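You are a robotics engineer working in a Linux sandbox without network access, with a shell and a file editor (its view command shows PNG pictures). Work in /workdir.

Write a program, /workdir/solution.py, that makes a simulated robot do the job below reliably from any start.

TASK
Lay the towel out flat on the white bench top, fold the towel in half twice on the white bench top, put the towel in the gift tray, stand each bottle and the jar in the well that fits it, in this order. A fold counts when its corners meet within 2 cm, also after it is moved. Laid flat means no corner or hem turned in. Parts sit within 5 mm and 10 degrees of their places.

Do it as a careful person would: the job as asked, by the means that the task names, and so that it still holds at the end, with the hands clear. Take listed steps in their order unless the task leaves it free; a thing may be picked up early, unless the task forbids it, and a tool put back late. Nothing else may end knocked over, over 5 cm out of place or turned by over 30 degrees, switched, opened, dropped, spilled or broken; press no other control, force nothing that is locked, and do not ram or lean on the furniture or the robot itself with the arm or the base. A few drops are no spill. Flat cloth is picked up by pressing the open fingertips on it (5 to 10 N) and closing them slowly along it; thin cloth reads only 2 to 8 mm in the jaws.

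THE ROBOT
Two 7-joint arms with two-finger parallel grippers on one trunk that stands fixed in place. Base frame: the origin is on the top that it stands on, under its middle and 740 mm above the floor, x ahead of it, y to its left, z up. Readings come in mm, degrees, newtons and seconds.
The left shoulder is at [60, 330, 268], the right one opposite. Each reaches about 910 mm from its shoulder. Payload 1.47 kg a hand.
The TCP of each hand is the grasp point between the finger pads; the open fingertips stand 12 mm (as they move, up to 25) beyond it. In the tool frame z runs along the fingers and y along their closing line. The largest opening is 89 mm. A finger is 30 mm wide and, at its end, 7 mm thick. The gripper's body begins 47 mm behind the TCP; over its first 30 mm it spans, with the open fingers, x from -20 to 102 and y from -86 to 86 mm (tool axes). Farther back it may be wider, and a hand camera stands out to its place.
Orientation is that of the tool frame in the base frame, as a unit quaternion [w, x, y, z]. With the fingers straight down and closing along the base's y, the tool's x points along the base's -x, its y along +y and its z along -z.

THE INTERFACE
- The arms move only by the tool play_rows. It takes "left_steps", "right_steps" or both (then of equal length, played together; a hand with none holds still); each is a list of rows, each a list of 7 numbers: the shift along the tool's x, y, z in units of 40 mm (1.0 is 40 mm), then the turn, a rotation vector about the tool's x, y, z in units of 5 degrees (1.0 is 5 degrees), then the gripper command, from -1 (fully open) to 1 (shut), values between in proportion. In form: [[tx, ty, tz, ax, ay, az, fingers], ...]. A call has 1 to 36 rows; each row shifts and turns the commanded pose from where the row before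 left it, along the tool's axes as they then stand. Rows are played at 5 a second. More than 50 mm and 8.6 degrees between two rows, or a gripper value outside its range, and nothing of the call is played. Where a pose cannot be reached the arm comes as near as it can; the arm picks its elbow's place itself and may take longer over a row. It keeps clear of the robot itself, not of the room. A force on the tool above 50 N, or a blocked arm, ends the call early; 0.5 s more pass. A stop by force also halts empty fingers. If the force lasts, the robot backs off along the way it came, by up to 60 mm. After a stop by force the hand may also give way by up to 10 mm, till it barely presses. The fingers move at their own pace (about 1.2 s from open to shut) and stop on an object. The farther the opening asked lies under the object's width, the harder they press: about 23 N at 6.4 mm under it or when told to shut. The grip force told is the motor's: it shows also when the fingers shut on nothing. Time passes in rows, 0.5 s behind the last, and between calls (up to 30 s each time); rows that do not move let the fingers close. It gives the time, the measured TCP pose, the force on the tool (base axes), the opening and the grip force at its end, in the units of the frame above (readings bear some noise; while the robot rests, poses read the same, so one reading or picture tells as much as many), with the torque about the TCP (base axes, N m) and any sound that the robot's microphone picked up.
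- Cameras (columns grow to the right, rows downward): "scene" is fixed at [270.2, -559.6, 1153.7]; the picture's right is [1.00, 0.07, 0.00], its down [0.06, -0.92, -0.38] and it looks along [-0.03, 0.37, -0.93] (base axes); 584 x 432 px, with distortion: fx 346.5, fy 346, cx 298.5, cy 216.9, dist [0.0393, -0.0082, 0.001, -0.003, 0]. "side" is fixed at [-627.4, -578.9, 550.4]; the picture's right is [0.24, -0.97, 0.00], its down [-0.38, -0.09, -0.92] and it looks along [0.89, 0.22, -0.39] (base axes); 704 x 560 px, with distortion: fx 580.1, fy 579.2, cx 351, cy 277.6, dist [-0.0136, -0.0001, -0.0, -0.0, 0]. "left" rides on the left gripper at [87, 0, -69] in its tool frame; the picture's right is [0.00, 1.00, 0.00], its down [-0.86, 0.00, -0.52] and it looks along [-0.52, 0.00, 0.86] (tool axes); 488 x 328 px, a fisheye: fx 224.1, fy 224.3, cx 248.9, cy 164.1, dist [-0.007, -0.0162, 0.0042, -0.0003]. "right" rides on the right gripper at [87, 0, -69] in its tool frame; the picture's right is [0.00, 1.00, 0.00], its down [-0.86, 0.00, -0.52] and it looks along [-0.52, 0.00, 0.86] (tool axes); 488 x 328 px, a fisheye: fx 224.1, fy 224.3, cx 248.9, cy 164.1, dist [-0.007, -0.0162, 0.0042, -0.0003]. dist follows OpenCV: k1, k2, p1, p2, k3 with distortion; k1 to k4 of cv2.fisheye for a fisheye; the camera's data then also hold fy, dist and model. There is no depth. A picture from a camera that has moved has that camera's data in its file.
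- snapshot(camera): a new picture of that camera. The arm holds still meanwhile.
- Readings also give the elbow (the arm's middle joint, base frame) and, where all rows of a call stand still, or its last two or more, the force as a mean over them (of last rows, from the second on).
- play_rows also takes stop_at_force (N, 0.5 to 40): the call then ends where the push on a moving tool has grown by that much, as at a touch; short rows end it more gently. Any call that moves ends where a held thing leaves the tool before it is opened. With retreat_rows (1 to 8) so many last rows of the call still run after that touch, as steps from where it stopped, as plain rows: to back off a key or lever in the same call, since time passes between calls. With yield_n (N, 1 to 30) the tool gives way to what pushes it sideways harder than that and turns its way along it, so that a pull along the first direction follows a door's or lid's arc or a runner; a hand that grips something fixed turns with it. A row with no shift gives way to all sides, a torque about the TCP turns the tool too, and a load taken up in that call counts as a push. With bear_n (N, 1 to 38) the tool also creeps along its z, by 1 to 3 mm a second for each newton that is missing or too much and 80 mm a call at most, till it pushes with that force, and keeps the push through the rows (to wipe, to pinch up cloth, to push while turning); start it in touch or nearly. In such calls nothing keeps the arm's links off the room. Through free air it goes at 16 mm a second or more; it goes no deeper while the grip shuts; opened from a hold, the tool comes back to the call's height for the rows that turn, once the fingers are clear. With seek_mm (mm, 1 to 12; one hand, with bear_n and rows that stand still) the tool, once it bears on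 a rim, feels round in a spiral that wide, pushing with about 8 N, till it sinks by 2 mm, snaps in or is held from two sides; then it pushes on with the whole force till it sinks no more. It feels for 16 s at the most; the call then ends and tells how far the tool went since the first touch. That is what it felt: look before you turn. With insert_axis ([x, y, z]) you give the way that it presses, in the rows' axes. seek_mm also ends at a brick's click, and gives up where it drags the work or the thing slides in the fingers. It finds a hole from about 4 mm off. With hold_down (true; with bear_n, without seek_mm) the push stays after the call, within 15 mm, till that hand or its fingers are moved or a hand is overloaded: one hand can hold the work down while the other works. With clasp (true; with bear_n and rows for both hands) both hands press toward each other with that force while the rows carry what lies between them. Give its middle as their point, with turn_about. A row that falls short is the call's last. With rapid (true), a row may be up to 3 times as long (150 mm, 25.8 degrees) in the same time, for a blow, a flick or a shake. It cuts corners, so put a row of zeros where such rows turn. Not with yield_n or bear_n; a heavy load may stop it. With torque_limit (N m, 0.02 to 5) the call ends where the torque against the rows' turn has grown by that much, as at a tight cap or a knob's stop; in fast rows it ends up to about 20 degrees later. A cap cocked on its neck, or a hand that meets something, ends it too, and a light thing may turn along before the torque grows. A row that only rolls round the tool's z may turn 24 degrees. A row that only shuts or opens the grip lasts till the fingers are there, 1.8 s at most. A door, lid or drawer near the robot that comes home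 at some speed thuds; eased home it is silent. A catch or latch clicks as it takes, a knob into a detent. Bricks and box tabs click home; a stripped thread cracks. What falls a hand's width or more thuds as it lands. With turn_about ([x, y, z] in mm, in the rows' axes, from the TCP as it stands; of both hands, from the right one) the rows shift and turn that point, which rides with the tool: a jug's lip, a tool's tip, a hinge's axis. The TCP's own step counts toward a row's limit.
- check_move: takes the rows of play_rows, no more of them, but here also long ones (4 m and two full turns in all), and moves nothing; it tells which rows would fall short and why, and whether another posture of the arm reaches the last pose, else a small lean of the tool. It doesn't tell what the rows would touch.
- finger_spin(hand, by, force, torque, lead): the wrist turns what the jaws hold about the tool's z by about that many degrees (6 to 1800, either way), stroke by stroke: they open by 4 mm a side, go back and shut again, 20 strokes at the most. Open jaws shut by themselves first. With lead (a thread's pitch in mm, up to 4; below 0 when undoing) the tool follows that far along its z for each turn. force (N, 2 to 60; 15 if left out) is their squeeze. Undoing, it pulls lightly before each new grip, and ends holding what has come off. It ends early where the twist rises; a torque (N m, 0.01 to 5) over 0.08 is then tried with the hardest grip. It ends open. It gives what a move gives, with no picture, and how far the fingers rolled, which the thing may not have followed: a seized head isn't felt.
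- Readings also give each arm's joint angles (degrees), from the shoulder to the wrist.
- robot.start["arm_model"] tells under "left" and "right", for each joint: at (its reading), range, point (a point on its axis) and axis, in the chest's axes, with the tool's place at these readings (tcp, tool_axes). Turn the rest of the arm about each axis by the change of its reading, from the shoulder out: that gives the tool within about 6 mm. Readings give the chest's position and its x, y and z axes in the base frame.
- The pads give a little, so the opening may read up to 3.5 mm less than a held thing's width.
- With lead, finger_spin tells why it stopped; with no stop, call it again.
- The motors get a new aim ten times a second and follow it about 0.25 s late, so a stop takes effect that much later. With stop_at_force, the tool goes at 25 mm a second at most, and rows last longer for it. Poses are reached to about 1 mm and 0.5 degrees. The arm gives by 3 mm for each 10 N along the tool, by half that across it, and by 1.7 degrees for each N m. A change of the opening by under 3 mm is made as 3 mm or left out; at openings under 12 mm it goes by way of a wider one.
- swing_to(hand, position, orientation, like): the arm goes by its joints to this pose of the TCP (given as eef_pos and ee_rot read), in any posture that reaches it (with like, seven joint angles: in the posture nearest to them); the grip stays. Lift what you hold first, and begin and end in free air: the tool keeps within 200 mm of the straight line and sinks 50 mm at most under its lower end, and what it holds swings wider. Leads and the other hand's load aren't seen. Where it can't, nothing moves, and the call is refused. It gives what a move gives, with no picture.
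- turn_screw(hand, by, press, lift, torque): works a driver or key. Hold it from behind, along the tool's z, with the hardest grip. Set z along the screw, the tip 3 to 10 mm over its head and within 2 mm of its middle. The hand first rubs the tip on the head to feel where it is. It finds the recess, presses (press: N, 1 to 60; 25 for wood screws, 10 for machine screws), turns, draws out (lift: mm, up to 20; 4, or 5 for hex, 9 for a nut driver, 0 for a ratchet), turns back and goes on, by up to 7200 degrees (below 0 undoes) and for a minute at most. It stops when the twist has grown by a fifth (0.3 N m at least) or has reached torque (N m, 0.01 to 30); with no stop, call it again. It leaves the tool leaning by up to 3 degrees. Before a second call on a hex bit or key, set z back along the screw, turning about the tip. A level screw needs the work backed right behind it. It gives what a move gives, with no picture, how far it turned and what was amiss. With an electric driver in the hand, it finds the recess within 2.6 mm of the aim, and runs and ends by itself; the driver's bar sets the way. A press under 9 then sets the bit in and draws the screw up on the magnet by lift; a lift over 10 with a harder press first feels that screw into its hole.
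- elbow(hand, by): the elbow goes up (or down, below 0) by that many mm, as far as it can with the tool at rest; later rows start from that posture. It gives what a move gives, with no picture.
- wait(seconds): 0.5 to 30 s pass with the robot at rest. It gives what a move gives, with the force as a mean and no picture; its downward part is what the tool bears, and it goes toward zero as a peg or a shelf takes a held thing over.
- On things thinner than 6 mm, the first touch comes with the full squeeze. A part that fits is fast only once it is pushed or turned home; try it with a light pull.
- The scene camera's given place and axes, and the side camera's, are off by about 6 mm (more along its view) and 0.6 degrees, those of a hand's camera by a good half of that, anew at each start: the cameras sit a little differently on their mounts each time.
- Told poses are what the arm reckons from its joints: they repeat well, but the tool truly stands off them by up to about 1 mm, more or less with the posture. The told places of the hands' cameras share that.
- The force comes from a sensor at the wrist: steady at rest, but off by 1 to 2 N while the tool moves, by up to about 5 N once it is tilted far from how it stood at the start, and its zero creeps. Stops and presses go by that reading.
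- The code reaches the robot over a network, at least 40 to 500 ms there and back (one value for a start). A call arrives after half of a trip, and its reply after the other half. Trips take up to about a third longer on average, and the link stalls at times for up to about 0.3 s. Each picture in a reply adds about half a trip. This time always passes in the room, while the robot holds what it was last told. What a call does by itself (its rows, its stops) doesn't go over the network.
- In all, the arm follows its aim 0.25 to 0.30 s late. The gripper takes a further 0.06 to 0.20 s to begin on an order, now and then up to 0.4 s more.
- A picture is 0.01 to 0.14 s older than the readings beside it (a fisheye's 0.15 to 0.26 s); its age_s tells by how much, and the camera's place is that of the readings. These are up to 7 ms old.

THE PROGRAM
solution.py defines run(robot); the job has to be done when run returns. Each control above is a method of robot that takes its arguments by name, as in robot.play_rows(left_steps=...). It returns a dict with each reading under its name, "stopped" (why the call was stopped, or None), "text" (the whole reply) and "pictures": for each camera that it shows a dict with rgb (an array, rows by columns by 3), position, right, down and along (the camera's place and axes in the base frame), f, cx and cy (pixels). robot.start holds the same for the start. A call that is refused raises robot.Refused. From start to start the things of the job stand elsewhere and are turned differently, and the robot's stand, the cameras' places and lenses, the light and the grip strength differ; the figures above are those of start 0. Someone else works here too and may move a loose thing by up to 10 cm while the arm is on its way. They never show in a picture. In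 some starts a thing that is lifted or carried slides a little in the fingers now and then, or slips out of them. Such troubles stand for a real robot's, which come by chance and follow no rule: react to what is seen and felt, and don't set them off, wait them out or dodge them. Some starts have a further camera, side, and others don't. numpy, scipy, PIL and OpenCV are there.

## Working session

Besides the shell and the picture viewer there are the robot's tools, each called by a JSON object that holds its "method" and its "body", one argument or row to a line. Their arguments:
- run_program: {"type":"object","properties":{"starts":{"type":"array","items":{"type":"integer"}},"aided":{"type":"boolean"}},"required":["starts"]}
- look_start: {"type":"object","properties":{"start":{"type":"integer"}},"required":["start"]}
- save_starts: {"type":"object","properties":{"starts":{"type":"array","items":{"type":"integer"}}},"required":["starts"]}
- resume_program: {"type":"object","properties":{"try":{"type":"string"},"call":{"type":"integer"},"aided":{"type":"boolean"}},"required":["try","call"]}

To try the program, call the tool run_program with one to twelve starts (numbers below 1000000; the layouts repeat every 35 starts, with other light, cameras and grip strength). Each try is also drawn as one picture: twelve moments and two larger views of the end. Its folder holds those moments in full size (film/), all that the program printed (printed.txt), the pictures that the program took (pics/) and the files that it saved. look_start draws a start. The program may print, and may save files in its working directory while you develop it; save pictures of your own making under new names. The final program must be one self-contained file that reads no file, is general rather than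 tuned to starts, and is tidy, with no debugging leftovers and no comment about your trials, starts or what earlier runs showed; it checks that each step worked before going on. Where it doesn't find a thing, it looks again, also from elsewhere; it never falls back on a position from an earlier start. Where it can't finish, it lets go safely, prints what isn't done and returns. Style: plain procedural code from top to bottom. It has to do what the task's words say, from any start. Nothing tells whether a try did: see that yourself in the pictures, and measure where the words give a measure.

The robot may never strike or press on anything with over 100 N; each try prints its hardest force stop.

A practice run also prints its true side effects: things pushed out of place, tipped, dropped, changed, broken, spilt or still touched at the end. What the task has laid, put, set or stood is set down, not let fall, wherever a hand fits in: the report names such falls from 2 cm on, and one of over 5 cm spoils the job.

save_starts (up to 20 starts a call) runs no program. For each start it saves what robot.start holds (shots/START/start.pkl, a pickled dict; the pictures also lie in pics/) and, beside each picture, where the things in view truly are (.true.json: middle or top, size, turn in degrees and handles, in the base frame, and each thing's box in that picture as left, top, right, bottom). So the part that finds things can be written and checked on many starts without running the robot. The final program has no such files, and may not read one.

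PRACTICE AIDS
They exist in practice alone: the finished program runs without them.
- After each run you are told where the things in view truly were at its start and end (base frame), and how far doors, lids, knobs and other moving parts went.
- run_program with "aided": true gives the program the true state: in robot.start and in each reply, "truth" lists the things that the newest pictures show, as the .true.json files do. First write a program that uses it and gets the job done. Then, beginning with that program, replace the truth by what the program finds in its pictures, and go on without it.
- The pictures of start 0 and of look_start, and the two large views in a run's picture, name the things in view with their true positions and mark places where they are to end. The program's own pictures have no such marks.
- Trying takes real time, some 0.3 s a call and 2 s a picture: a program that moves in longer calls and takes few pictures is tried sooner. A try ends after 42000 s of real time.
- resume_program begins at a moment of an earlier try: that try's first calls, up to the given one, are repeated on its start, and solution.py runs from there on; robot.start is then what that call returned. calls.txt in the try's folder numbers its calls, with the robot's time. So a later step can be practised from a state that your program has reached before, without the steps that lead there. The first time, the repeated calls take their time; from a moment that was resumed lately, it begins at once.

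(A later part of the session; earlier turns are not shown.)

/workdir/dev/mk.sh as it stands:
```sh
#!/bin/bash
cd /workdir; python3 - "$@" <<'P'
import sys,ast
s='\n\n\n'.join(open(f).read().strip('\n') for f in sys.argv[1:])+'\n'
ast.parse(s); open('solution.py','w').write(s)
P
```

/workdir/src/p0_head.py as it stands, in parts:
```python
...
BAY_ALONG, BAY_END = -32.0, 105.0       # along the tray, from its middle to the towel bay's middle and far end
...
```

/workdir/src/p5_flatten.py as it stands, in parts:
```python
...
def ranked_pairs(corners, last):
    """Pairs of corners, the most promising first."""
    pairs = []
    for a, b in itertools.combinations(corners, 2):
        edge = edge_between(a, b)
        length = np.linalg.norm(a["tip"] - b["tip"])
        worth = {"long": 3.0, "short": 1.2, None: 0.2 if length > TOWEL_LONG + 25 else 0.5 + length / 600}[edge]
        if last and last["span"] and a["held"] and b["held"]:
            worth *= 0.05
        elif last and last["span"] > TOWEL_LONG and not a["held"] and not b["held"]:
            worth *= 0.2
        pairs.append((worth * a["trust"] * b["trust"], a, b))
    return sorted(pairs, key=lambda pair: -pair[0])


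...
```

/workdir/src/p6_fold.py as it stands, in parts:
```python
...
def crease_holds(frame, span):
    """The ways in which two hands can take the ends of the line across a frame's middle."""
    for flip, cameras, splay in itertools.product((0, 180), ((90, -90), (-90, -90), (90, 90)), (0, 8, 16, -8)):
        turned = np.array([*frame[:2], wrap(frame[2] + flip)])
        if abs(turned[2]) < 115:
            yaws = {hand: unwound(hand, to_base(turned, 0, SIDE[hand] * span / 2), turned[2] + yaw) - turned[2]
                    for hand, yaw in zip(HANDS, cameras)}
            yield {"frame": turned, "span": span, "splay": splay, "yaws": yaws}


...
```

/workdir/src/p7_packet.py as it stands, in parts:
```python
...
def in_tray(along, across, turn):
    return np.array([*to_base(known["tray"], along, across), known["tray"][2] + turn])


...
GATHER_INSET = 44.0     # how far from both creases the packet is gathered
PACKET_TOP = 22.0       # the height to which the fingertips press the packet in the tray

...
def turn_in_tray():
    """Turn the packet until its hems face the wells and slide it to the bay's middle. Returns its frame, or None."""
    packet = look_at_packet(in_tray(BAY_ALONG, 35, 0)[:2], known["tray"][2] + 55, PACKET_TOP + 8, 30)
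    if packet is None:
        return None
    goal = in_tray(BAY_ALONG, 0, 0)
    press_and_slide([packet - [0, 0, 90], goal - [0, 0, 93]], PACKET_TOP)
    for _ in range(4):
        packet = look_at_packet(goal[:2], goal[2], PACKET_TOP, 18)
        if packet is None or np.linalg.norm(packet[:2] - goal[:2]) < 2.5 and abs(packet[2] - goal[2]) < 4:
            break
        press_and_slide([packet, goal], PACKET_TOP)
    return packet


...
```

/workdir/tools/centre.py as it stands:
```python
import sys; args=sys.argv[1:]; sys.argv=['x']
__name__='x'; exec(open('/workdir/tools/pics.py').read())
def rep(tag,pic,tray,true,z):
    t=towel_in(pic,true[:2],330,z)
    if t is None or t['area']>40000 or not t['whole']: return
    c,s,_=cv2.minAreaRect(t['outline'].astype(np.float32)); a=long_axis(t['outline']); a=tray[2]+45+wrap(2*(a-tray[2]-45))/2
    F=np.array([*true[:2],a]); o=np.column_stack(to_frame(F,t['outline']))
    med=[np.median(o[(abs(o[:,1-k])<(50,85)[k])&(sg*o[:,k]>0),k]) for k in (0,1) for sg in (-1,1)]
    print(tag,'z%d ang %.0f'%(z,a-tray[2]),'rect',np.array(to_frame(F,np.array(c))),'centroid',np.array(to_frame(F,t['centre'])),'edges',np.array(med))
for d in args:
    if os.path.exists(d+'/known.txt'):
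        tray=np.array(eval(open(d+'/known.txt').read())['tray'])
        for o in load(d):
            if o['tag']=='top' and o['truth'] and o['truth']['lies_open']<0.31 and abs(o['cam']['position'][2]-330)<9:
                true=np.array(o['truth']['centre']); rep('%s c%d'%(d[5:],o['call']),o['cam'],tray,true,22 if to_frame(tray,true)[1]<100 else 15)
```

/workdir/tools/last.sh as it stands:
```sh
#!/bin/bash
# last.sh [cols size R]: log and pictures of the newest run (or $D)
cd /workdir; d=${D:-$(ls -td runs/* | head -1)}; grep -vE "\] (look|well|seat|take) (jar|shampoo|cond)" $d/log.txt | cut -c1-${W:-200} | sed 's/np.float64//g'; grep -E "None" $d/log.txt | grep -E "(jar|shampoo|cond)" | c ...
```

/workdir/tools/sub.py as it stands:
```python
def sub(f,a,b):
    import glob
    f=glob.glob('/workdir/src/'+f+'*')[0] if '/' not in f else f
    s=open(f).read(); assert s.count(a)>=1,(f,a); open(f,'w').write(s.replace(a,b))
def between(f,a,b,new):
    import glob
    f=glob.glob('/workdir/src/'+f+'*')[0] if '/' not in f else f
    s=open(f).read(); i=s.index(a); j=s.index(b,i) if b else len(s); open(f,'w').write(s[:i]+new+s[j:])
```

```bash
cd /workdir && python3 - <<'E'
exec(open('tools/sub.py').read())
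sub('p6','''    for flip, cameras, splay in itertools.product((0, 180), ((90, -90), (-90, -90), (90, 90)), (0, 8, 16, -8)):''','''    for flip, splay, *cameras in itertools.product((0, 180), (0, 8, 16, -8, -16), (90, -90), (-90, 90)):''')
sub('p5','''        if last and last["span"] and a["held"] and b["held"]:
            worth *= 0.05''','''        if last and last["span"] and (a["held"] and b["held"] or edge == "short" and last["span"] < 320):
            worth *= 0.05''')
sub('p7','''    goal = in_tray(BAY_ALONG, 0, 0)
''','''    goal = in_tray(BAY_ALONG - HEM_WEIGHT, 0, 0)
''')
sub('p7','''PACKET_TOP = 22.0  ''','''HEM_WEIGHT = 2.4        # how much nearer to the hems the cloth's middle is than the middle of the packet's outline
PACKET_TOP = 22.0  ''')
sub('p7','goal[:2]) < 2.5 and','goal[:2]) < 2 and')
E
cat src/p8_containers.py
```

```text
# ---------------------------------------------------------------- finding the containers

def well_of(name):
    return np.array([*to_base(known["tray"], *known["wells"][name]), known["tray"][2] + 90])


def floors_under(name, point):
    """The heights on which a container may rest at a point: the bench, its well, or the towel and the floor beside it."""
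    if np.linalg.norm(point[:2] - well_of(name)[:2]) < 11:
        return [TRAY_FLOOR]
    along, across = to_frame(known["tray"], point)
    return [TRAY_HEIGHT, TRAY_FLOOR + 2] if abs(along) < TRAY_SHAPE[0] / 2 and abs(across) < TRAY_SIDE else [0.0]


def container_in(pic, name, near, floors):
    """A container's frame, the height of what it rests on and its width if it lies on its side, or None."""
    for floor in floors:
        frame = cap_in(pic, name, near, 200, floor)
        if frame is not None:
            return {"frame": frame, "floor": floor, "lying": 0}
    frame, width = lying_in(pic, name, near, 200, floors[0])
    return {"frame": frame, "floor": floors[0], "lying": width} if width else None


def look_at_container(name, point):
    """How a container near a point stands or lies, seen from close above it, or None. Others in view are noted too."""
    for _ in range(3):
        floors, yaws = floors_under(name, point), bearing("right", point) + np.arange(-150, 151, 30)
        pic = look_down(point[:2], floors[0] + CONTAINERS[name]["height"] + 200, yaws, ["right"])[1]
        for other, found in known["containers"].items():
            seen = None if other == name else cap_in(pic, other, found["frame"][:2], 130, found["floor"])
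            if seen is not None and not found["lying"]:
                found["frame"] = seen
        found = container_in(pic, name, point[:2], floors)
        if not found or np.linalg.norm(found["frame"][:2] - point[:2]) < 20 and floors_under(name, found["frame"]) == floors:
            return found
        point = found["frame"]
    return None


def container_guesses(name):
    """Places where a container may be: where it was, then what the fixed camera and views from above show."""
    if name in known["containers"]:
        yield known["containers"][name]["frame"]
    for view in None, (0, -200), None, (0, 60), (-220, -130), (170, -150), None, (-220, 60), (0, 350), (-420, -130):
        if view is None:
            pic, point, half = picture("scene"), known["bench"][:2], 760
        else:
            point, half = to_base(known["tray"], *view), 330
            pic = look_down(point, 430, bearing("right", point) + np.arange(-120, 121, 40), ["right"])[1]
        yield cap_in(pic, name, point, half, rough=True)
        yield lying_in(pic, name, point, half)[0]


def find_container(name):
    """Note how a container stands or lies. False if it is not to be seen."""
    for guess in container_guesses(name):
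        found = None if guess is None else look_at_container(name, guess)
        if found:
            known["containers"][name] = found
            return True
    known["containers"].pop(name, None)
    return False


def in_its_well(name):
    found = known["containers"].get(name)
    return bool(found) and found["floor"] == TRAY_FLOOR and not found["lying"]


# ---------------------------------------------------------------- planning how to take a container
# A plan has the grip, the width between the jaws, how far the container reaches under the TCP (hold) and round it, the
# hand's turn at the well (seat) and a spare pose on the bench. With no seat, it is set down there to be taken anew.

HAND_RISE = 120.0       # a hand raised by this much from a grip passes over the containers
CARRY_FOOT = 44.0       # the height of a carried container's foot, unless another is in its way
JAW_PLAY = 16.0         # how much wider than a container the jaws are opened
RIGHTING = (-25, 65)    # the hand's pitch when it takes a lying container and when it has stood it up


def hand_points(gap):
    """Points all over the fingers, their links, the body, the camera and the wrist, in the tool frame."""
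    boxes = [(-15, 15, gap / 2, gap / 2 + 12, -15, 25), (-16, 16, gap / 2, gap / 2 + 28, -47, -15),
             (-20, 20, 0, 86, -77, -47), (20, 102, 0, 30, -90, -47), (-45, 45, 0, 45, -280, -77)]
    points = np.array([point for box in boxes for point in itertools.product(
        *(np.linspace(low, high, min(int((high - low) / 15) + 2, 7)) for low, high in zip(box[::2], box[1::2])))])
    return np.vstack([points, points * [1, -1, 1]])


def off_the_column(p, radius=260):
    """A pose of the right hand, moved forward if it is nearer to its column than this."""
    x, y = SHOULDER["right"][:2]
    return np.array([max(p[0], x + np.sqrt(radius ** 2 - (p[1] - y) ** 2)), *p[1:]]) if abs(p[1] - y) < radius else p


def others_than(name):
    """The other containers as upright cylinders: middle, radius and the height of the top."""
    for other, found in known["containers"].items():
        sizes = CONTAINERS[other]["body"][0], CONTAINERS[other]["height"]
        breadth, height = sizes[::-1] if found["lying"] else sizes
        if other != name:
            yield found["frame"][:2], breadth / 2 + 2, found["floor"] + height


def margin_at(name, p, width):
    """How far the right hand, open round a container, stays from the limits of reach, the tray and the other containers."""
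    above, points = at_height(p, p[2] + HAND_RISE), p[:3] + hand_points(width + JAW_PLAY) @ tool_axes(p[3:]).T
    along, across = to_frame(known["tray"], points)
    sideways = abs(np.sin(np.radians(p[3] - bearing("right", p))))
    return min(way_margin({"right": [p, above, off_the_column(above)]}),
               np.linalg.norm(p[:2] - SHOULDER["right"][:2]) - 90 - 65 * sideways,
               5 * np.max([abs(along) - TRAY_SHAPE[0] / 2, abs(across) - TRAY_SIDE, points[:, 2] - TRAY_HEIGHT], axis=0).min(),
               *(np.maximum(np.linalg.norm(points[:, :2] - middle, axis=1) - radius, points[:, 2] - top).min()
                 for middle, radius, top in others_than(name)))


def free_spot(name):
    """A frame beside the tray, near a container, at which the hand can both take it lying and stand it up."""
    def worth(frame):
        room = [margin_at(name, pose(frame, 38, frame[2], pitch), 46) for pitch in RIGHTING]
        room += [np.linalg.norm(frame[:2] - middle) - radius - 60 for middle, radius, _ in others_than(name)]
        return min(20, *room) - np.linalg.norm(frame[:2] - known["containers"][name]["frame"][:2]) / 40

    points = [to_base(known["tray"], along, across) for across in (-185, 220, 320) for along in (-100, -30, 40, 110, 220)]
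    return max((np.array([*point, bearing("right", point) + turn]) for point in points for turn in (105, -105)), key=worth)


def over_well(well, turn, hold, pitch):
    return pose(well, TRAY_FLOOR + hold, unwound("right", well, well[2] + turn), pitch)


def plans_for_standing(name):
    def width_at(turn):
        return kind["body"][0] if is_round(name) else abs(direction(turn)) @ kind["body"][1::-1]

    kind, found, well, spot = CONTAINERS[name], known["containers"][name], well_of(name), free_spot(name)
    point = found["frame"][:2]
    for pitch in (0, -12, 12, -24, 24, -33):
        hold = kind["grip"] + 15 * abs(np.sin(np.radians(pitch)))
        seats = {turn: margin_at(name, over_well(well, turn, hold, pitch), width_at(turn))
                 for turn in range(0, 360, 15 if is_round(name) else 90)}
        spare = max((pose(spot, hold, bearing("right", spot) + turn, pitch) for turn in (0, 45, -45, 90, -90)),
                    key=lambda p: min(margin_at(name, p, 46), 15))
        for turn in range(0, 360, 15):
            grip = pose(point, found["floor"] + hold, unwound("right", point, found["frame"][2] + turn), pitch)
            margin = margin_at(name, grip, width_at(turn))
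            cost = abs(pitch) / 5 + width_at(turn) / 6 + abs(grip[3] - bearing("right", point)) / 100
            plan = {"grip": grip, "width": width_at(turn), "hold": hold, "round": 24, "spare": spare}
            yield {**plan, "margin": margin, "cost": cost + 40, "seat": None}
            if turn in seats:
                seat = max((other for other in seats if is_round(name) or (other - turn) % 180 == 0),
                           key=lambda other: min(seats[other], 15) - abs(wrap(2 * other)) / 90
                           - abs(unwound("right", well, well[2] + other) - grip[3]) / 200)
                yield {**plan, "margin": min(margin, seats[seat]), "cost": cost, "seat": seat}


def plans_for_lying(name):
    """Plans that stand a lying container up or, where there is no room for that, lay it down on the free bench."""
    kind, found, spot = CONTAINERS[name], known["containers"][name], free_spot(name)
    frame, height = found["frame"], max(32, kind["body"][1] / 2 + 14)
    for (turn, pitch), off in itertools.product(((0, RIGHTING[0]), (0, 0), (180, 0), (0, 15), (180, -15)), (0, 20, -20)):
        if abs(off) < kind["height"] / 4:
            righting = pitch == RIGHTING[0]
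            point = to_base(frame, off + 10 * righting, 0)
            grip = pose(point, 1.25 * found["floor"] + height, unwound("right", point, frame[2] + turn), pitch)
            spare = pose(spot, kind["height"] / 2 + off + 10, spot[2], RIGHTING[1]) if righting \
                else pose(spot, height, unwound("right", spot, spot[2] + turn), pitch)
            yield {"grip": grip, "width": found["lying"], "hold": max(spare[2], height), "round": 70, "spare": spare,
                   "seat": None, "margin": margin_at(name, grip, found["lying"]), "cost": abs(off) / 4 - 30 * righting}


def plans_for(name):
    """The plans by which a container can be taken, the best first."""
    plans = plans_for_lying(name) if known["containers"][name]["lying"] else plans_for_standing(name)
    return sorted((plan for plan in plans if plan["margin"] > -5), key=lambda plan: plan["cost"] - min(plan["margin"], 15))


def readiness(name):
    """3 for a container that has fallen over, 2 if it can go straight to its well, 1 if it can be taken at all."""
    if known["containers"][name]["lying"]:
        return 3
    return max((1 + (plan["seat"] is not None) for plan in plans_for(name)), default=0)


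# ---------------------------------------------------------------- standing the containers in their wells

def still_held(name):
    return gap_of("right") > max(CONTAINERS[name]["body"][1] - 5, known["gap"]["right"] + 2)


def take_container(name, plans):
    """Grip a container by the first of these plans that the arm can follow, and lift it. Returns that plan, or None."""
    kind, found = CONTAINERS[name], known["containers"][name]
    for plan in plans[:12]:
        grip = plan["grip"]
        hover, above = at_height(grip, found["floor"] + kind["height"] + 48), at_height(grip, grip[2] + HAND_RISE)
        travel({"right": off_the_column(above)}, {"right": WIDEST})
        if reachable("right", [above, hover, grip]):
            break
    else:
        raise Trouble(f"the {name} is out of reach")
    go({"right": [above, hover]})
    top = found["floor"] + kind["height"]
    taken = found["lying"] or cap_colour(picture("right"), name, grid(found["frame"], 8, 2), top).mean() > 0.7
    if taken:
        go({"right": [hover] * 2}, {"right": plan["width"] + JAW_PLAY})
        move({"right": [grip]}, step=10, stop_at_force=3)
        taken = pose_of("right")[2] < grip[2] + 8
    if taken:
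        set_fingers({"right": kind["body"][1] - 7}, 6)
        taken = still_held(name) and (plan["seat"] is None or abs(gap_of("right") - plan["width"] + 1) < 4)
        if not taken:
            set_fingers({"right": plan["width"] + JAW_PLAY}, 3)
    held = pose_of("right")
    if taken:
        go({"right": [at_height(held, held[2] + 20)]}, step=15)
        return {**plan, "ahead": to_frame(held[[0, 1, 3]], found["frame"])[0]}
    go({"right": [at_height(held, above[2]), off_the_column(above)]}, step=25)
    return None


def carry(name, plan, stops):
    """Carry a container through these poses, no higher than it and the hand need to pass over the other containers."""
    way = in_rows({"right": [pose_of("right")] * 2 + stops}, 25)["right"]
    load = np.column_stack([plan["round"] * direction(np.arange(0, 360, 30)).T, np.full(12, -plan["hold"])])
    heights = np.full(len(way), plan["hold"] + CARRY_FOOT)
    for k, p in enumerate(way):
        points = np.vstack([hand_points(plan["width"]) @ tool_axes(p[3:]).T, load, load * [0.5, 0.5, 1]])
        for middle, radius, top in others_than(name):
            near = points[np.linalg.norm(p[:2] + points[:, :2] - middle, axis=1) < radius + 12]
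            heights[k] = max(heights[k], top + 15 - near[:, 2].min(initial=np.inf))
    way[:, 2] = maximum_filter1d(heights, 3)
    go({"right": list(way)}, step=26)


def way_round_towel(goal):
    """Stops from where the right hand is to a pose at the wells: away from its column, then along the tray's side."""
    start = off_the_column(pose_of("right"))
    across = to_frame(known["tray"], start)[1]
    beside = [pose(to_base(known["tray"], WELLS_ALONG - 15, 155 * np.sign(across)), *goal[2:])] if abs(across) > 90 else []
    return [start, *(p for p in beside if way_margin({"right": [p]}) > 5), goal]


def look_at_well(name, plan):
    """Carry a container to where the camera sees its well beside it, and measure the well."""
    for _ in range(3):
        well = well_of(name)
        view = over_well(well, plan["seat"], plan["hold"] + CARRY_FOOT, plan["grip"][4])
        camera = view[:3] + tool_axes(view[3:]) @ CAMERA_ON_TOOL
        ahead = (camera[2] - TRAY_HEIGHT) * np.tan(np.radians(view[4] - 8))
        view[:2] += well[:2] - camera[:2] - ahead * direction(view[3])
        views = [view + part * np.array([*(well[:2] - view[:2]), 0, 0, 0, 0]) for part in (0, 0.3, 0.6, 1)]
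        carry(name, plan, way_round_towel(next((p for p in views if way_margin({"right": [p]}) > 5), views[-1])))
        seen = well_in(picture("right"), name)
        if not still_held(name) or seen is not None and np.linalg.norm(seen[:2] - well[:2]) < 6:
            break
        go({"right": [at_height(pose_of("right"), 260)]}, step=25)
        frame = tray_in(picture("right"), known["tray"][:2], 330)
        known["tray"] = search_tray() if frame is None else frame
    return well_of(name) if seen is None else seen


def seat_container(name, plan):
    """Lower a held container into its well, feeling for it if need be, and let it go there if it went in."""
    seated = over_well(look_at_well(name, plan), plan["seat"], plan["hold"], plan["grip"][4])
    seated[:2] -= plan["ahead"] * direction(seated[3])
    carry(name, plan, [seated])
    for shift in [0, 0], [0, 0], [4, 0], [-4, 0], [0, 3], [0, -3]:
        aim = pose(to_base(seated[[0, 1, 3]], *shift), *seated[2:5])
        if not still_held(name):
            return
        go({"right": [at_height(aim, min(pose_of("right")[2] + 4, seated[2] + 40))]}, step=25)
        move({"right": [at_height(aim, seated[2] - 4)]}, step=4, stop_at_force=3)
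        if pose_of("right")[2] > seated[2] + 15 and still_held(name):
            down = -tool_axes(seated[3:])[2]
            play({"right": np.tile(pose_of("right"), (5, 1))}, bear_n=8, seek_mm=3, insert_axis=down.tolist())
        if pose_of("right")[2] < seated[2] + 15:
            known["containers"][name] = {"frame": well_of(name), "floor": TRAY_FLOOR, "lying": 0}
            return set_fingers({"right": gap_of("right") + JAW_PLAY}, 4)


def set_aside(name, plan):
    """Set a held container down on the free bench."""
    spare = plan["spare"]
    carry(name, plan, [off_the_column(pose_of("right")), spare])
    if still_held(name):
        move({"right": [at_height(spare, spare[2] - 12)]}, step=5, stop_at_force=3)
        known["containers"][name] = {"frame": spare[[0, 1, 3]], "floor": 0.0, "lying": 0}
        set_fingers({"right": gap_of("right") + JAW_PLAY}, 4)


def transfer(name, plans):
    """Take a container, bring it to its well or else to the free bench, and raise the hand."""
    plan = take_container(name, plans)
    if plan and plan["seat"] is not None:
        seat_container(name, plan)
    if plan and still_held(name):
        set_aside(name, plan)
    go({"right": [at_height(pose_of("right"), max(pose_of("right")[2], 190))]}, step=25)


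def draw_from_tray(name):
    """Press the shut fingertips on a container that lies against the tray and draw it away."""
    found = known["containers"][name]
    along, across = to_frame(known["tray"], found["frame"])
    beside = abs(across) - TRAY_SIDE > abs(along) - TRAY_SHAPE[0] / 2
    away = known["tray"][2] + (90 * np.sign(across) if beside else 90 - 90 * np.sign(along))
    point = found["frame"][:2] - 8 * direction(away)
    top = max((pose(point, 80, unwound("right", point, away + turn)) for turn in (0, 180)),
              key=lambda p: margin_at(name, p, 0))
    travel({"right": at_height(top, 170)}, {"right": 0})
    go({"right": [top]}, step=25)
    move({"right": [at_height(top, 45)]}, step=5, stop_at_force=2)
    top = pose_of("right")
    move({"right": [top, top, pose(point + 45 * direction(away), *top[2:])]}, step=5, bear_n=3)
    go({"right": [at_height(pose_of("right"), 170)]}, step=25)


def stand_containers():
    """Stand the containers in their wells, in an order in which none passes over a tall one, if they can be taken so."""
    look_at_tray()
    for name in reversed(CONTAINERS):
        find_container(name)
    for _ in range(15):
        waiting = [name for name in CONTAINERS if name in known["containers"] and not in_its_well(name)]
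        if not waiting:
            break
        name = max(waiting, key=readiness)
        if not find_container(name) or in_its_well(name):
            continue
        plans = plans_for(name)
        if not plans and known["containers"][name]["lying"] and not known["containers"][name]["floor"]:
            draw_from_tray(name)
        else:
            transfer(name, plans)
        find_container(name)
    missing = [name for name in CONTAINERS if not in_its_well(name)]
    if missing:
        raise Trouble(f"not in its well: the {' and the '.join(missing)}")
    return True
```

```bash
cd /workdir && echo "TRIES=3" > /tmp/t3.py; dev/mk.sh src/p*.py dev/hooks.py /tmp/t3.py; python3 tools/sweep.py | grep along
```

```text
   along -30 splay 0 m_fold 55 far 506 tilt 40 m_land 105 m_take 105 m_drag 105 0.5s
   along -30 splay 0 m_fold 32 far 492 tilt 40 m_land 23 m_take 105 m_drag 105 0.5s
   along -30 splay 0 m_fold 79 far 402 tilt 40 m_land 13 m_take 105 m_drag 105 0.5s
   along -30 splay 0 m_fold 53 far 402 tilt 30 m_land 13 m_take 105 m_drag 105 0.5s
   along -30 splay 0 m_fold 33 far 402 tilt 20 m_land 16 m_take 105 m_drag 105 0.5s
   along -30 splay 0 m_fold 31 far 356 tilt 20 m_land 12 m_take 105 m_drag 105 0.5s
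   along -30 splay 0 m_fold 41 far 506 tilt 40 m_land 101 m_take 105 m_drag 68 0.5s
   along 45 splay 0 m_fold 26 far 506 tilt 40 m_land 96 m_take 105 m_drag -1 0.5s
   along -30 splay 0 m_fold 54 far 432 tilt 40 m_land 12 m_take 105 m_drag 105 0.4s
   along 45 splay 0 m_fold 20 far 402 tilt 40 m_land 21 m_take 105 m_drag 105 0.4s
```

{"method": "run_program", "body": {
  "starts": [44,41],
  "aided": true
}}

```text
start 44: the program ran to its end; ended at 593 s after 305 calls; force stops 0; side effects: none; picture: runs/100_start44/film.png
truly, at the start (base frame, mm): towel middle [199.0, 30.0, 19.0], its own corners [[236.0, -47.0, 3.0], [250.0, 94.0, 3.0], [53.0, 80.0, 4.0], [234.0, -90.0, 17.0]], 29% lying open; white bench top top [332.0, -163.0, 0.0], turned -45.0 degrees; tray top [585.0, -405.0, 5.0], turned -45.0 degrees; round conditioner bottle middle [701.0, -589.0, 44.0], turned -147.0 degrees; small shampoo bottle middle [752.0, -510.0, 51.0], turned -60.0 degrees; small mask jar middle [515.0, -670.0, 23.0], turned 40.0 degrees; gift tray middle [608.0, -382.0, 13.0], turned -45.0 degrees
truly, at the end (base frame, mm): towel middle [584.0, -401.0, 17.0], its own corners [[605.0, -284.0, 8.0], [610.0, -284.0, 15.0], [611.0, -283.0, 21.0], [608.0, -294.0, 33.0]], 25% lying open; white bench top top [332.0, -163.0, 0.0], turned -45.0 degrees; tray top [585.0, -404.0, 5.0], turned -45.0 degrees; round conditioner bottle middle [659.0, -236.0, 49.0], turned 168.0 degrees; small shampoo bottle middle [701.0, -277.0, 56.0], turned -47.0 degrees; small mask jar middle [753.0, -327.0, 28.0], turned -42.0 degrees

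start 41: the program ran to its end; ended at 542 s after 273 calls; force stops 0; side effects: none; picture: runs/100_start41/film.png
truly, at the start (base frame, mm): towel middle [294.0, 435.0, 21.0], its own corners [[304.0, 374.0, 3.0], [376.0, 472.0, 3.0], [191.0, 531.0, 3.0], [293.0, 311.0, 19.0]], 29% lying open; white bench top top [320.0, 150.0, 0.0], turned -90.0 degrees; tray top [328.0, -200.0, 5.0], turned -90.0 degrees; round conditioner bottle middle [555.0, -405.0, 44.0], turned -63.0 degrees; small shampoo bottle middle [310.0, -354.0, 51.0], turned 33.0 degrees; small mask jar middle [55.0, -176.0, 23.0], turned 53.0 degrees; gift tray middle [360.0, -200.0, 13.0], turned -90.0 degrees
truly, at the end (base frame, mm): towel middle [328.0, -197.0, 17.0], its own corners [[433.0, -134.0, 8.0], [431.0, -138.0, 13.0], [433.0, -136.0, 18.0], [422.0, -136.0, 29.0]], 25% lying open; white bench top top [320.0, 150.0, 0.0], turned -90.0 degrees; tray top [328.0, -200.0, 5.0], turned -90.0 degrees; round conditioner bottle middle [501.0, -134.0, 49.0], turned -138.0 degrees; small shampoo bottle middle [500.0, -195.0, 56.0], turned 91.0 degrees; small mask jar middle [499.0, -264.0, 28.0], turned -82.0 degrees
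```

```bash
cd /workdir; for d in runs/100_*; do echo == $d; D=$d tools/last.sh; done; R=260 python3 tools/obsview.py view/a.png 7 220 top,corner runs/100_*
```

```text
== runs/100_start41
[c4 7s] tray [360.8, -200.8, 0.1] ([360.0, -200.0, 13.0], -90.0, 0)
[c22 34s] mount [-1.14, -2.4, 1.34, -0.24, -0.02, 0.09] [[499.5, -133.9], [499.3, -263.2], [499.7, -193.6]]
[c24 36s] tray [360.5, -199.0, 0.0] ([360.0, -200.0, 13.0], -90.0, 0)
[c30 44s] #0 look area 0.30 True ([[304, 374, 3], [376, 472, 3], [191, 531, 3], [293, 311, 19]], 0.29, 63.0)
[c35 58s]  pinch True l [291, 319, 56, 18] gap 2.7/26N F[0, 0, 0]
[c38 70s]  let_go l [317, -30, 33, 0] gap 2.7/26N F[0, 2, 5]
[c42 79s] #1 look area 0.64 True ([[285, 300, 3], [363, 464, 3], [295, 93, 3], [319, -47, 10]], 0.63, 35.0)
[c51 104s]  pinch True l [365, 449, 51, 5] gap 6.1/5N F[0, 0, 0] r [319, -39, 49, 186] gap 2.3/26N F[0, 1, 0]
[c55 111s]  span 498 l [340, 453, 490, 10] gap 6.1/5N F[0, -1, 0] r [340, -52, 491, 190] gap 2.3/26N F[0, 2, 0]
[c57 120s]  let_go l [521, 492, 33, 11] gap 6.1/5N F[0, -1, 1] r [522, -7, 33, 190] gap 2.3/26N F[0, 1, 0]
[c65 134s] #2 look area 0.62 True ([[372, 358, 6], [525, 504, 3], [311, 141, 6], [542, -1, 11]], 0.62, 22.0)
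[c73 159s]  pinch True l [526, 491, 50, 13] gap 6.1/4N F[0, 0, 0] r [324, 142, 48, 103] gap 2.7/26N F[0, 1, 0]
[c77 166s]  span 398 l [339, 404, 489, 43] gap 6.1/4N F[0, -2, 0] r [342, -5, 490, 135] gap 2.3/26N F[0, 2, 0]
[c79 175s]  let_go l [275, 400, 33, 43] gap 6.1/4N F[0, 0, 0] r [274, 2, 34, 135] gap 2.3/26N F[1, 0, 1]
[c87 189s] #3 look area 1.00 True ([[524, 429, 3], [254, 415, 3], [263, -4, 14], [534, -9, 4]], 0.99, 14.0)
[c87 189s] plan1 ([392.3, 207.0, 1.2], [90.0, -90.0], 0, [38.0, 97.5]) [[164, 628, 3], [-106, 614, 3], [-97, 195, 14], [174, 190, 4]]
[c90 199s] plan1 ([392.3, 207.0, 1.2], [90.0, -90.0], 0, [38.0, 97.5]) [[164, 628, 3], [-106, 614, 3], [-97, 195, 14], [174, 190, 4]]
[c99 226s]  pinch True l [389, 401, 50, 99] gap 6.1/6N F[0, 0, 0] r [395, 12, 49, -81] gap 6.3/4N F[0, 0, 0]
[c111 249s] strip True len 438 w 134..138 [[-101, 506, 5], [-100, 505, 11], [-99, 113, 48], [-97, 94, 43]]
[c113 251s] end -31.9 [360.5, -199.0, 0.0] [[-101, 506, 5], [-100, 505, 11], [-99, 113, 48], [-97, 94, 43]]
[c116 267s] take_end True r [328, -95, 54, 0] gap 7.6/5N F[0, 1, 0] [[-101, 506, 5], [-100, 505, 11], [-99, 109, 52], [-96, 94, 46]]
[c116 267s] landing [401.5, 20.0]
[c118 271s] aim [-40.2, 381.2, 20.0] [[-102, 388, 5], [-101, 386, 10], [-97, 189, 221], [-97, 170, 219]]
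[c123 282s] FOLD2 [[-102, 395, 3], [-101, 394, 8], [-109, 403, 11], [-108, 393, 23]] 12
[c125 284s] packet True [-40.4, 296.9] [141.1, 226.4] fill 0.94 90.9 true [-41.4, 296.0] 12
[c127 288s] #8 stagger 11.0 ([[0, 0, 3], [-1, -1, 8], [8, 7, 11], [-2, 6, 23]], 12)
[c132 302s] gather True r [351, 34, 37, -44] gap 14.1/24N F[0, 0, 7] [[-92, 396, 3], [-91, 395, 8], [-95, 404, 12], [-97, 391, 23]] 13
[c136 317s] CARRY True [[-47, 143, 14], [-44, 135, 22], [-46, 139, 28], [-56, 134, 47]] 13
[c139 321s] packet True [-55.9, 32.1] [138.8, 202.6] fill 0.89 54.4 true [-57.5, 28.0] 13
[c144 332s]  slide [22.2, -30.3, -57.3] [[68, 63, 8], [66, 58, 13], [68, 61, 18], [58, 60, 30]] 10
[c146 335s] packet True [-36.1, 0.1] [144.0, 213.4] fill 0.87 -1.3 true [-36.5, 1.0] 10
[c152 347s]  slide [5.5, 0.9, 1.3] [[72, 65, 8], [70, 60, 13], [72, 62, 18], [62, 62, 30]] 10
[c157 354s] packet True [-33.4, -0.4] [142.7, 214.5] fill 0.90 -1.0 true [-32.5, 1.0] 10
[c162 365s]  slide [1.7, 1.1, 1.0] [[73, 65, 8], [71, 61, 13], [73, 63, 18], [62, 63, 30]] 11
[c167 372s] packet True [-32.5, 0.9] [142.6, 215.5] fill 0.90 -0.9 true [-32.5, 2.0] 11
[c172 379s] #13 stagger 11.0 ([[0, 0, 8], [-2, -4, 13], [0, -2, 18], [-11, -2, 30]], 11)
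[c172 379s] PACK True 11
[c174 382s] tray [359.9, -199.0, 0.1] ([360.0, -200.0, 13.0], -90.0, 0)
[c273 542s] clear_hands
min wall 500 52
== runs/100_start44
[c6 8s] tray [611.1, -380.6, 45.0] ([608.0, -382.0, 13.0], -45.0, 0)
[c18 28s] mount [0.68, 2.08, 1.77, 0.01, 0.41, -0.31] [[659.9, -236.8], [751.8, -327.6], [702.6, -278.6]]
[c20 30s] tray [608.0, -381.4, 45.4] ([608.0, -382.0, 13.0], -45.0, 0)
[c25 38s] #0 look area 0.30 True ([[236, -47, 3], [250, 94, 3], [53, 80, 4], [234, -90, 17]], 0.29, 54.0)
[c34 57s]  pinch True l [149, 114, 57, 37] gap 6.8/22N F[0, 0, 0] r [230, -84, 55, 22] gap 2.9/28N F[0, 0, 0]
[c39 66s]  span 286 l [264, -5, 490, 59] gap 6.8/22N F[1, -1, -1] r [474, -216, 490, 43] gap 2.9/28N F[-2, 1, 0]
[c42 77s]  let_go l [481, 82, 34, 44] gap 6.8/22N F[-1, -2, 6] r [625, -164, 33, 28] gap 2.9/28N F[0, 1, 1]
[c51 93s] #1 look area 0.71 True ([[252, -183, 3], [318, 43, 3], [410, -30, 10], [634, -171, 12]], 0.72, 22.0)
[c58 113s]  pinch True l [263, -172, 49, -42] gap 3.1/28N F[1, 0, 0] r [630, -156, 51, 22] gap 6.5/4N F[-1, 0, 0]
[c62 120s]  span 368 l [236, 21, 490, -90] gap 2.4/28N F[1, -1, 0] r [501, -244, 490, 0] gap 3.1/28N F[-1, 1, 0]
[c64 128s]  let_go l [150, -68, 33, -90] gap 2.4/28N F[0, 0, 2] r [411, -330, 34, 0] gap 3.1/28N F[0, 1, 1]
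[c69 136s] #2 look area 0.81 True ([[125, -71, 3], [313, 125, 3], [447, -94, 10], [380, -339, 21]], 0.81, 26.0)
[c77 158s]  pinch True l [309, 108, 48, -177] gap 4.3/28N F[-3, -3, 0] r [139, -69, 51, -90] gap 2.4/28N F[3, 2, 0]
[c82 167s]  span 231 l [284, -25, 489, -90] gap 4.0/28N F[2, -2, 0] r [455, -196, 490, 0] gap 2.4/28N F[-2, 2, 0]
[c85 178s]  let_go l [523, 144, 34, -105] gap 4.0/28N F[0, 0, 0] r [639, -56, 33, -15] gap 2.4/27N F[0, 0, 0]
[c92 190s] #3 look area 1.00 True ([[642, -67, 3], [560, 176, 13], [148, 42, 3], [237, -222, 4]], 1.0, 13.0)
[c92 190s] plan1 None [[248, 197, 3], [363, 426, 13], [-22, 625, 3], [-147, 376, 4]]
[c98 209s]  pinch True l [630, -65, 47, -111] gap 2.4/28N F[-3, -1, 0] r [245, -211, 50, -23] gap 6.5/6N F[3, 2, 0]
[c104 217s]  span 419 l [219, 41, 489, 3] gap 2.4/28N F[2, -2, 0] r [521, -263, 490, 90] gap 1.9/28N F[-2, 2, 0]
[c107 227s]  let_go l [381, 196, 32, 3] gap 2.4/27N F[0, 0, 0] r [676, -99, 34, 90] gap 1.9/28N F[-1, 0, 4]
[c114 240s] #4 look area 1.00 True ([[387, 218, 8], [188, 39, 13], [483, -277, 3], [682, -90, 11]], 1.0, 13.0)
[c114 240s] plan1 ([433.2, -23.8, 43.5], [-90.0, -90.0], 0, [38.0, 97.5]) [[271, 578, 8], [4, 594, 13], [-14, 162, 3], [259, 152, 11]]
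[c119 248s] plan1 ([433.2, -23.8, 43.5], [-90.0, -90.0], 0, [38.0, 97.5]) [[271, 578, 8], [4, 594, 13], [-14, 162, 3], [259, 152, 11]]
[c125 266s]  pinch True l [298, 119, 50, -39] gap 6.5/4N F[0, 0, 0] r [568, -167, 49, -39] gap 6.8/3N F[0, 0, 0]
[c132 280s] strip True len 448 w 138..141 [[-100, 503, 3], [-103, 507, 18], [-102, 91, 47], [-95, 82, 36]]
[c135 284s] end -34.4 [608.0, -381.4, 45.4] [[-100, 503, 3], [-103, 507, 18], [-102, 91, 47], [-95, 82, 36]]
[c138 302s] take_end True r [510, -332, 54, 46] gap 7.2/6N F[-1, 1, 0] [[-100, 503, 3], [-103, 507, 18], [-102, 107, 54], [-95, 94, 48]]
[c138 302s] landing [416.5, 40.0]
[c140 306s] aim [-44.0, 398.9, 40.0] [[-100, 398, 3], [-104, 402, 17], [-100, 206, 224], [-97, 189, 221]]
[c145 317s] FOLD2 [[-99, 408, 3], [-104, 413, 9], [-110, 422, 15], [-107, 415, 28]] 18
[c148 323s] packet True [-42.3, 314.5] [143.5, 222.7] fill 0.94 135.0 true [-43.7, 313.8] 18
[c152 332s] #9 stagger 6.6 ([[0, 0, 3], [5, 5, 9], [14, 11, 15], [6, 8, 28]], 18)
[c156 344s] gather True r [424, -216, 38, 0] gap 13.7/26N F[0, 0, 7] [[-86, 408, 3], [-90, 415, 9], [-93, 422, 15], [-92, 411, 27]] 16
[c159 357s] CARRY True [[-45, 141, 3], [-40, 147, 20], [-40, 150, 26], [-45, 142, 42]] 9
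[c162 361s] packet True [-48.2, 35.4] [136.9, 202.2] fill 0.90 100.4 true [-49.0, 34.5] 9
[c166 370s]  slide [35.0, -14.4, -58.0] [[63, 71, 8], [66, 66, 15], [67, 68, 21], [57, 62, 33]] 11
[c168 371s] packet True [-34.6, -0.2] [142.3, 211.2] fill 0.91 46.8 true [-32.9, 1.2] 11
[c172 380s]  slide [0.8, 2.6, -1.5] [[68, 70, 8], [71, 66, 15], [72, 67, 21], [62, 61, 33]] 11
[c174 384s] packet True [-32.7, 1.9] [141.9, 212.9] fill 0.91 45.7 true [-31.5, 2.6] 11
[c176 386s] #13 stagger 9.6 ([[0, 0, 8], [3, -4, 15], [4, -3, 21], [-6, -8, 33]], 11)
[c176 386s] PACK True 11
[c178 389s] tray [609.6, -382.3, 45.3] ([608.0, -382.0, 13.0], -45.0, 0)
   STOP [c223 449s] stopped in row 13 (right hand): the held thing left the tool; the commanded pose is now the measured one
[c243 486s] ASIDE jar [382.9, -298.6, 37.0, 110.6, 15.0, 0.0] ([383.0, -300.0, 23.0], -159.0, 90)
[c258 510s] ASIDE jar [382.9, -298.6, 33.0, 110.6, 65.0, 0.0] ([377.0, -284.0, 23.0], -133.0, 0)
   STOP [c277 540s] stopped in row 5 (right hand): it sank and bears again, or is held from two sides; the commanded pose is now the measured one
[c305 593s] clear_hands
[c240 478s] take jar ([656.3, -563.8, 37.0, -30.0, 15.0, 0.0], 46.0, None, 'm', 27.5, 'ahead', -0.4) r [657, -564, 57, -30] gap 45.6/18N F[0, 0, 0]
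[c255 502s] take jar ([379.5, -291.2, 37.0, 110.0, -25.0, 0.0], 46.0, None, 'm', 117.6, 'ahead', -9.4) r [380, -292, 58, 110] gap 45.6/18N F[-1, -1, 0
min wall 189 478
```

View /workdir/view/a.png

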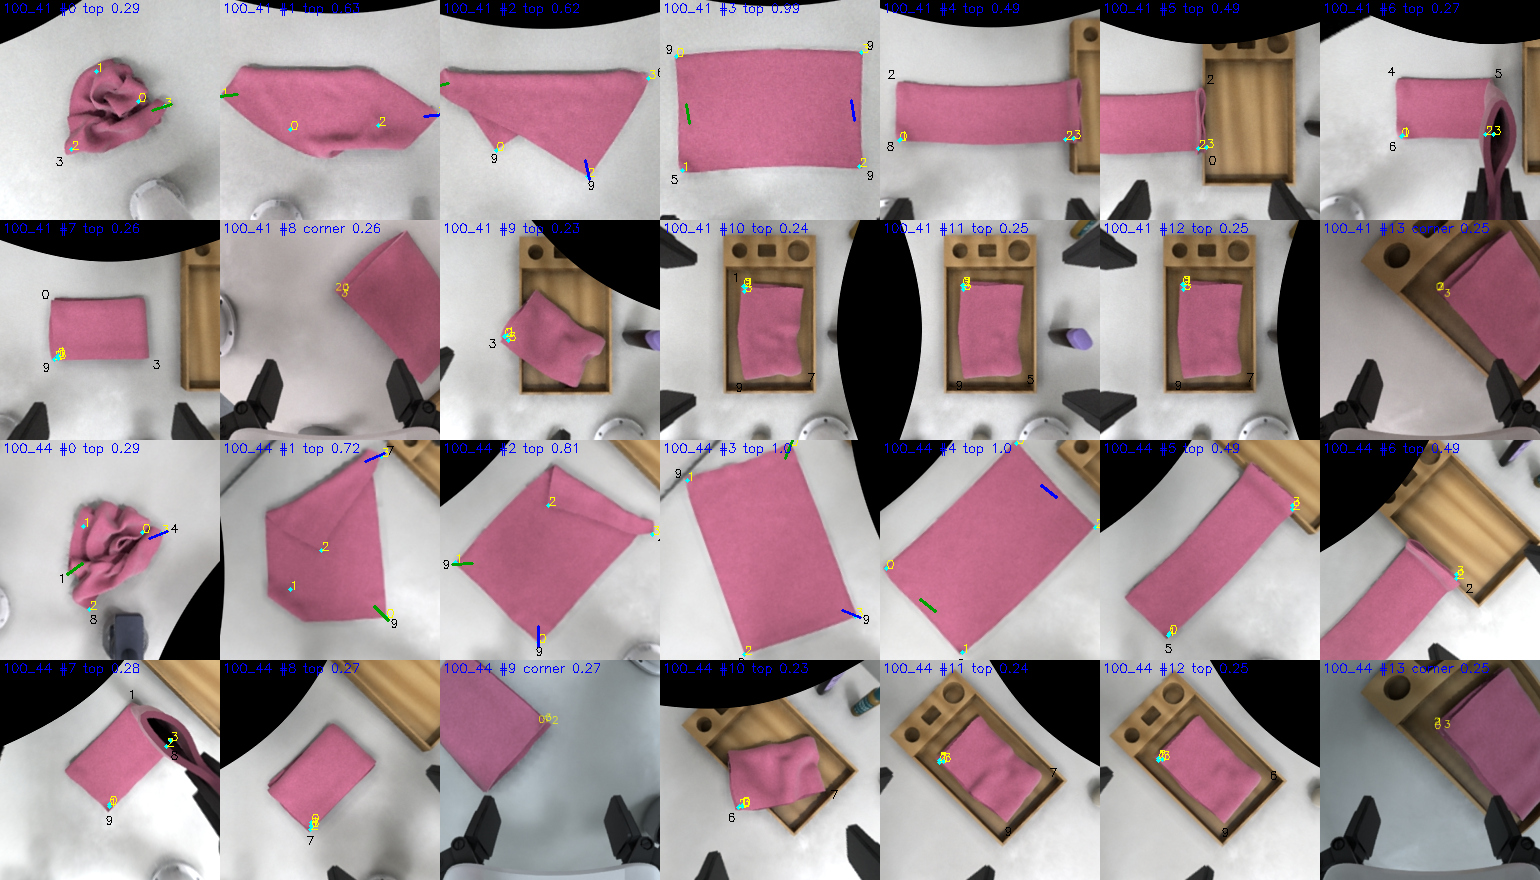

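```bash
cd /workdir; python3 tools/centre.py runs/100*; awk '{s=$0; sub(/.*wall \[/,"",s); gsub(/[\],]/,"",s); split(s,a," "); if (a[2]<130) print}' runs/100_start41/joints.txt | sed 's/(.l.*(.r./r/' | cut -c1-200; grep -E "c(1[7-9].|2..) " runs/100_start41/log.txt | cut -c1-220
```

```text
100_start41 c125 z15 ang 91 rect [ 0.1 -2.9] centroid [ 0.9 -1. ] edges [-109.2  111.8  -69.3   66.9]
100_start41 c139 z22 ang 54 rect [1.6 1.1] centroid [3.8 1.6] edges [-95.7 102.5 -66.3  70.7]
100_start41 c146 z22 ang -1 rect [-3.4 -2. ] centroid [ 0.4 -0.9] edges [-102.   101.8  -67.8   65.3]
100_start41 c157 z22 ang -1 rect [-3.6 -2.2] centroid [-1.  -1.4] edges [-105.   102.2  -68.6   65.6]
100_start41 c167 z22 ang -1 rect [-2.7 -2.2] centroid [-0.  -1.1] edges [-104.5  103.8  -68.4   66. ]
100_start44 c148 z15 ang 90 rect [-0.4 -3.9] centroid [ 0.7 -1.4] edges [-110.3  109.6  -69.3   67.2]
100_start44 c162 z22 ang 55 rect [0.  0.2] centroid [0.9 0.2] edges [-100.1  101.2  -65.7   68.8]
100_start44 c168 z22 ang 1 rect [-4.2 -2.1] centroid [-1.7 -1.4] edges [-104.7  100.4  -68.    64.7]
100_start44 c174 z22 ang 0 rect [-3.2 -1.2] centroid [-1.3 -0.7] edges [-105.4  101.8  -67.1   65.6]
181 play_ 390s real 701 r, [89, -140, 180], [70, -58, 24, 165, 6, 75, 104]) wall [836, 104]
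182 play_ 392s real 702 r, [-6, -172, 157], [93, -66, 34, 169, 17, 78, 102]) wall [836, 56]
183 elbow 393s real 702 r, [-6, -172, 157], [120, -57, 7, 170, -5, 75, 126]) wall [836, 118]
186 play_ 396s real 705 r, [201, -105, 182], [96, -49, -25, 161, -36, 67, 96]) wall [835, 121]
215 play_ 447s real 749 r, [137, -146, 179], [61, -58, 20, 166, 2, 72, 97]) wall [836, 122]
216 play_ 448s real 750 r, [25, -168, 173], [85, -69, 31, 168, 14, 81, 99]) wall [837, 52]
217 elbow 450s real 751 r, [25, -168, 173], [105, -62, 13, 169, -1, 79, 116]) wall [837, 77]
218 play_ 451s real 751 r, [-11, -177, 156], [112, -60, 18, 170, 3, 75, 117]) wall [834, 90]
219 elbow 452s real 752 r, [-11, -177, 156], [117, -59, 13, 170, -1, 75, 122]) wall [835, 103]
221 play_ 454s real 754 r, [89, -108, 172], [106, -54, -22, 165, -19, 68, 82]) wall [836, 112]
246 play_ 497s real 794 r, [317, -312, 206], [50, -58, -32, 158, -37, 76, 86]) wall [836, 115]
[c172 379s] #13 stagger 11.0 ([[0, 0, 8], [-2, -4, 13], [0, -2, 18], [-11, -2, 30]], 11)
[c172 379s] PACK True 11
[c174 382s] tray [359.9, -199.0, 0.1] ([360.0, -200.0, 13.0], -90.0, 0)
[c177 385s] look shampoo bottle ([310.0, -353.2, 32.1], 0.0, 0) ([310.0, -354.0, 51.0], 33.0, 0)
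[c184 393s] look jar ([55.3, -175.7, 0.1], 0.0, 0) ([55.0, -176.0, 23.0], 53.0, 0)
[c193 406s] look conditioner bottle ([555.9, -404.4, -0.1], 0.0, 0) ([555.0, -405.0, 44.0], -63.0, 0)
[c195 408s] look conditioner bottle ([555.8, -404.6, 0.0], 0.0, 0) ([555.0, -405.0, 44.0], -63.0, 0)
[c203 423s] take conditioner bottle ([555.8, -404.6, 56.0, -15.0, 0.0, 0.0], 32.0, 180, 'm', 50.0, 'ahead', -0.8) r [556, -404, 75, -15] gap 31.3/15N F[0, 0, -1]
[c206 430s] well conditioner bottle [499.7, -134.2, 90.1] [498.9, -133.7, 90.1] ([499.0, -66.0, 88.0], -138.0, 0)
[c210 438s] seat conditioner bottle r [500, -135, 61, -90] gap 47.7/0N F[0, 0, 0]
[c213 442s] look conditioner bottle ([500.7, -133.9, 0.0], 5.0, 0) ([501.0, -134.0, 49.0], -138.0, 0)
[c220 452s] look jar ([55.1, -175.7, -0.0], 0.0, 0) ([55.0, -176.0, 23.0], 53.0, 0)
[c231 469s] take jar ([55.1, -175.7, 55.1, 45.0, -24.0, 0.0], 46.0, 180, 'm', 17.0, 'ahead', 0.1) r [55, -176, 76, 45] gap 45.6/19N F[0, 0, -1]
[c236 478s] well jar [499.7, -263.7, 90.1] [498.9, -263.0, 90.1] ([499.0, -222.0, 67.0], -82.0, 0)
[c240 486s] seat jar r [500, -263, 60, -90] gap 61.9/0N F[0, 0, 0]
[c243 491s] look jar ([499.5, -263.7, 0.0], 5.0, 0) ([499.0, -264.0, 28.0], -82.0, 0)
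[c245 494s] look shampoo bottle ([310.2, -353.5, 32.6], 0.0, 0) ([310.0, -354.0, 51.0], 33.0, 0)
[c257 515s] take shampoo bottle ([310.2, -353.5, 74.0, 32.6, 0.0, 0.0], 26.0, 0, 'm', 28.9, 'ahead', -0.3) r [310, -352, 93, 33] gap 25.2/19N F[0, 0, -1]
[c260 520s] well shampoo bottle [499.9, -193.9, 90.1] [499.1, -193.5, 90.1] ([499.0, -259.0, 119.0], 91.0, 1)
[c264 529s] seat shampoo bottle r [499, -194, 78, 90] gap 41.6/0N F[0, 0, 0]
[c268 535s] look shampoo bottle ([500.0, -193.7, 91.6], 5.0, 0) ([500.0, -195.0, 56.0], 91.0, 0)
[c273 542s] clear_hands
```

```bash
cd /workdir && grep -H STOP runs/08[1-4]_start60/log.txt | cut -c1-220; c=$(grep -m1 -E "STOP.*(block|force)" runs/083_start60/log.txt | grep -o "c[0-9]*" | head -1 | tr -d c); grep -E "^($((c-1))|$c|$((c+1))) " runs/083_start60/joints.txt | cut -c1-250; for f in runs/08[2-9]*/joints.txt runs/09*/joints.txt; do echo $f $(grep -o "wall \[.*\]" $f | tr -d 'wal[],' | awk 'BEGIN{a=999;b=999}{if($1<a)a=$1;if($2<b)b=$2}END{print a,b}'); done | awk '$2<150||$3<150'; ls runs/100_start41/film
```

```text
runs/081_start60/log.txt:   STOP [c95 157s] stopped in row 1 (right hand): the arm was blocked (forearm on something outside); the commanded pose is now the measured one
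runs/081_start60/log.txt:   STOP [c98 162s] stopped in row 3 (right hand): the arm was blocked; the commanded pose is now the measured one
runs/081_start60/log.txt:   STOP [c99 164s] stopped in row 3 (right hand): the arm was blocked; the commanded pose is now the measured one
runs/082_start60/log.txt:   STOP [c40 62s] stopped in row 8 (right hand): the held thing left the tool; the commanded pose is now the measured one
runs/082_start60/log.txt:   STOP [c56 94s] stopped in row 4 (right hand): the held thing left the tool; the commanded pose is now the measured one
runs/082_start60/log.txt:   STOP [c109 198s] stopped in row 8 (right hand): the held thing left the tool; the commanded pose is now the measured one
runs/083_start60/log.txt:   STOP [c64 104s] stopped in row 4 (right hand): the held thing left the tool; the commanded pose is now the measured one
runs/083_start60/log.txt:   STOP [c96 161s] stopped in row 4 (right hand): the arm was blocked (forearm on something outside); the commanded pose is now the measured one
runs/083_start60/log.txt:   STOP [c99 166s] stopped in row 7 (right hand): the arm was blocked (forearm on something outside); the commanded pose is now the measured one
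96 play_ 164s real 138 ('l', [265, 534, 380], [0, -42, -27, 122, -18, 96, -22]) ('r', [262, -314, 206], [73, -65, -55, 145, -30, 101, 46])
97 play_ 165s real 139 ('l', [265, 534, 380], [0, -42, -27, 122, -18, 96, -22]) ('r', [262, -313, 206], [73, -64, -55, 145, -30, 101, 46])
runs/084_start39/joints.txt 775 43
runs/084_start48/joints.txt 751 119
runs/084_start60/joints.txt 824 118
runs/087_start48/joints.txt 489 2
runs/088_start48/joints.txt 797 110
runs/092_start104/joints.txt 138 458
00_0s.png
01_18s.png
02_36s.png
03_79s.png
04_108s.png
05_138s.png
06_175s.png
07_225s.png
08_288s.png
09_382s.png
10_442s.png
11_542s.png
```

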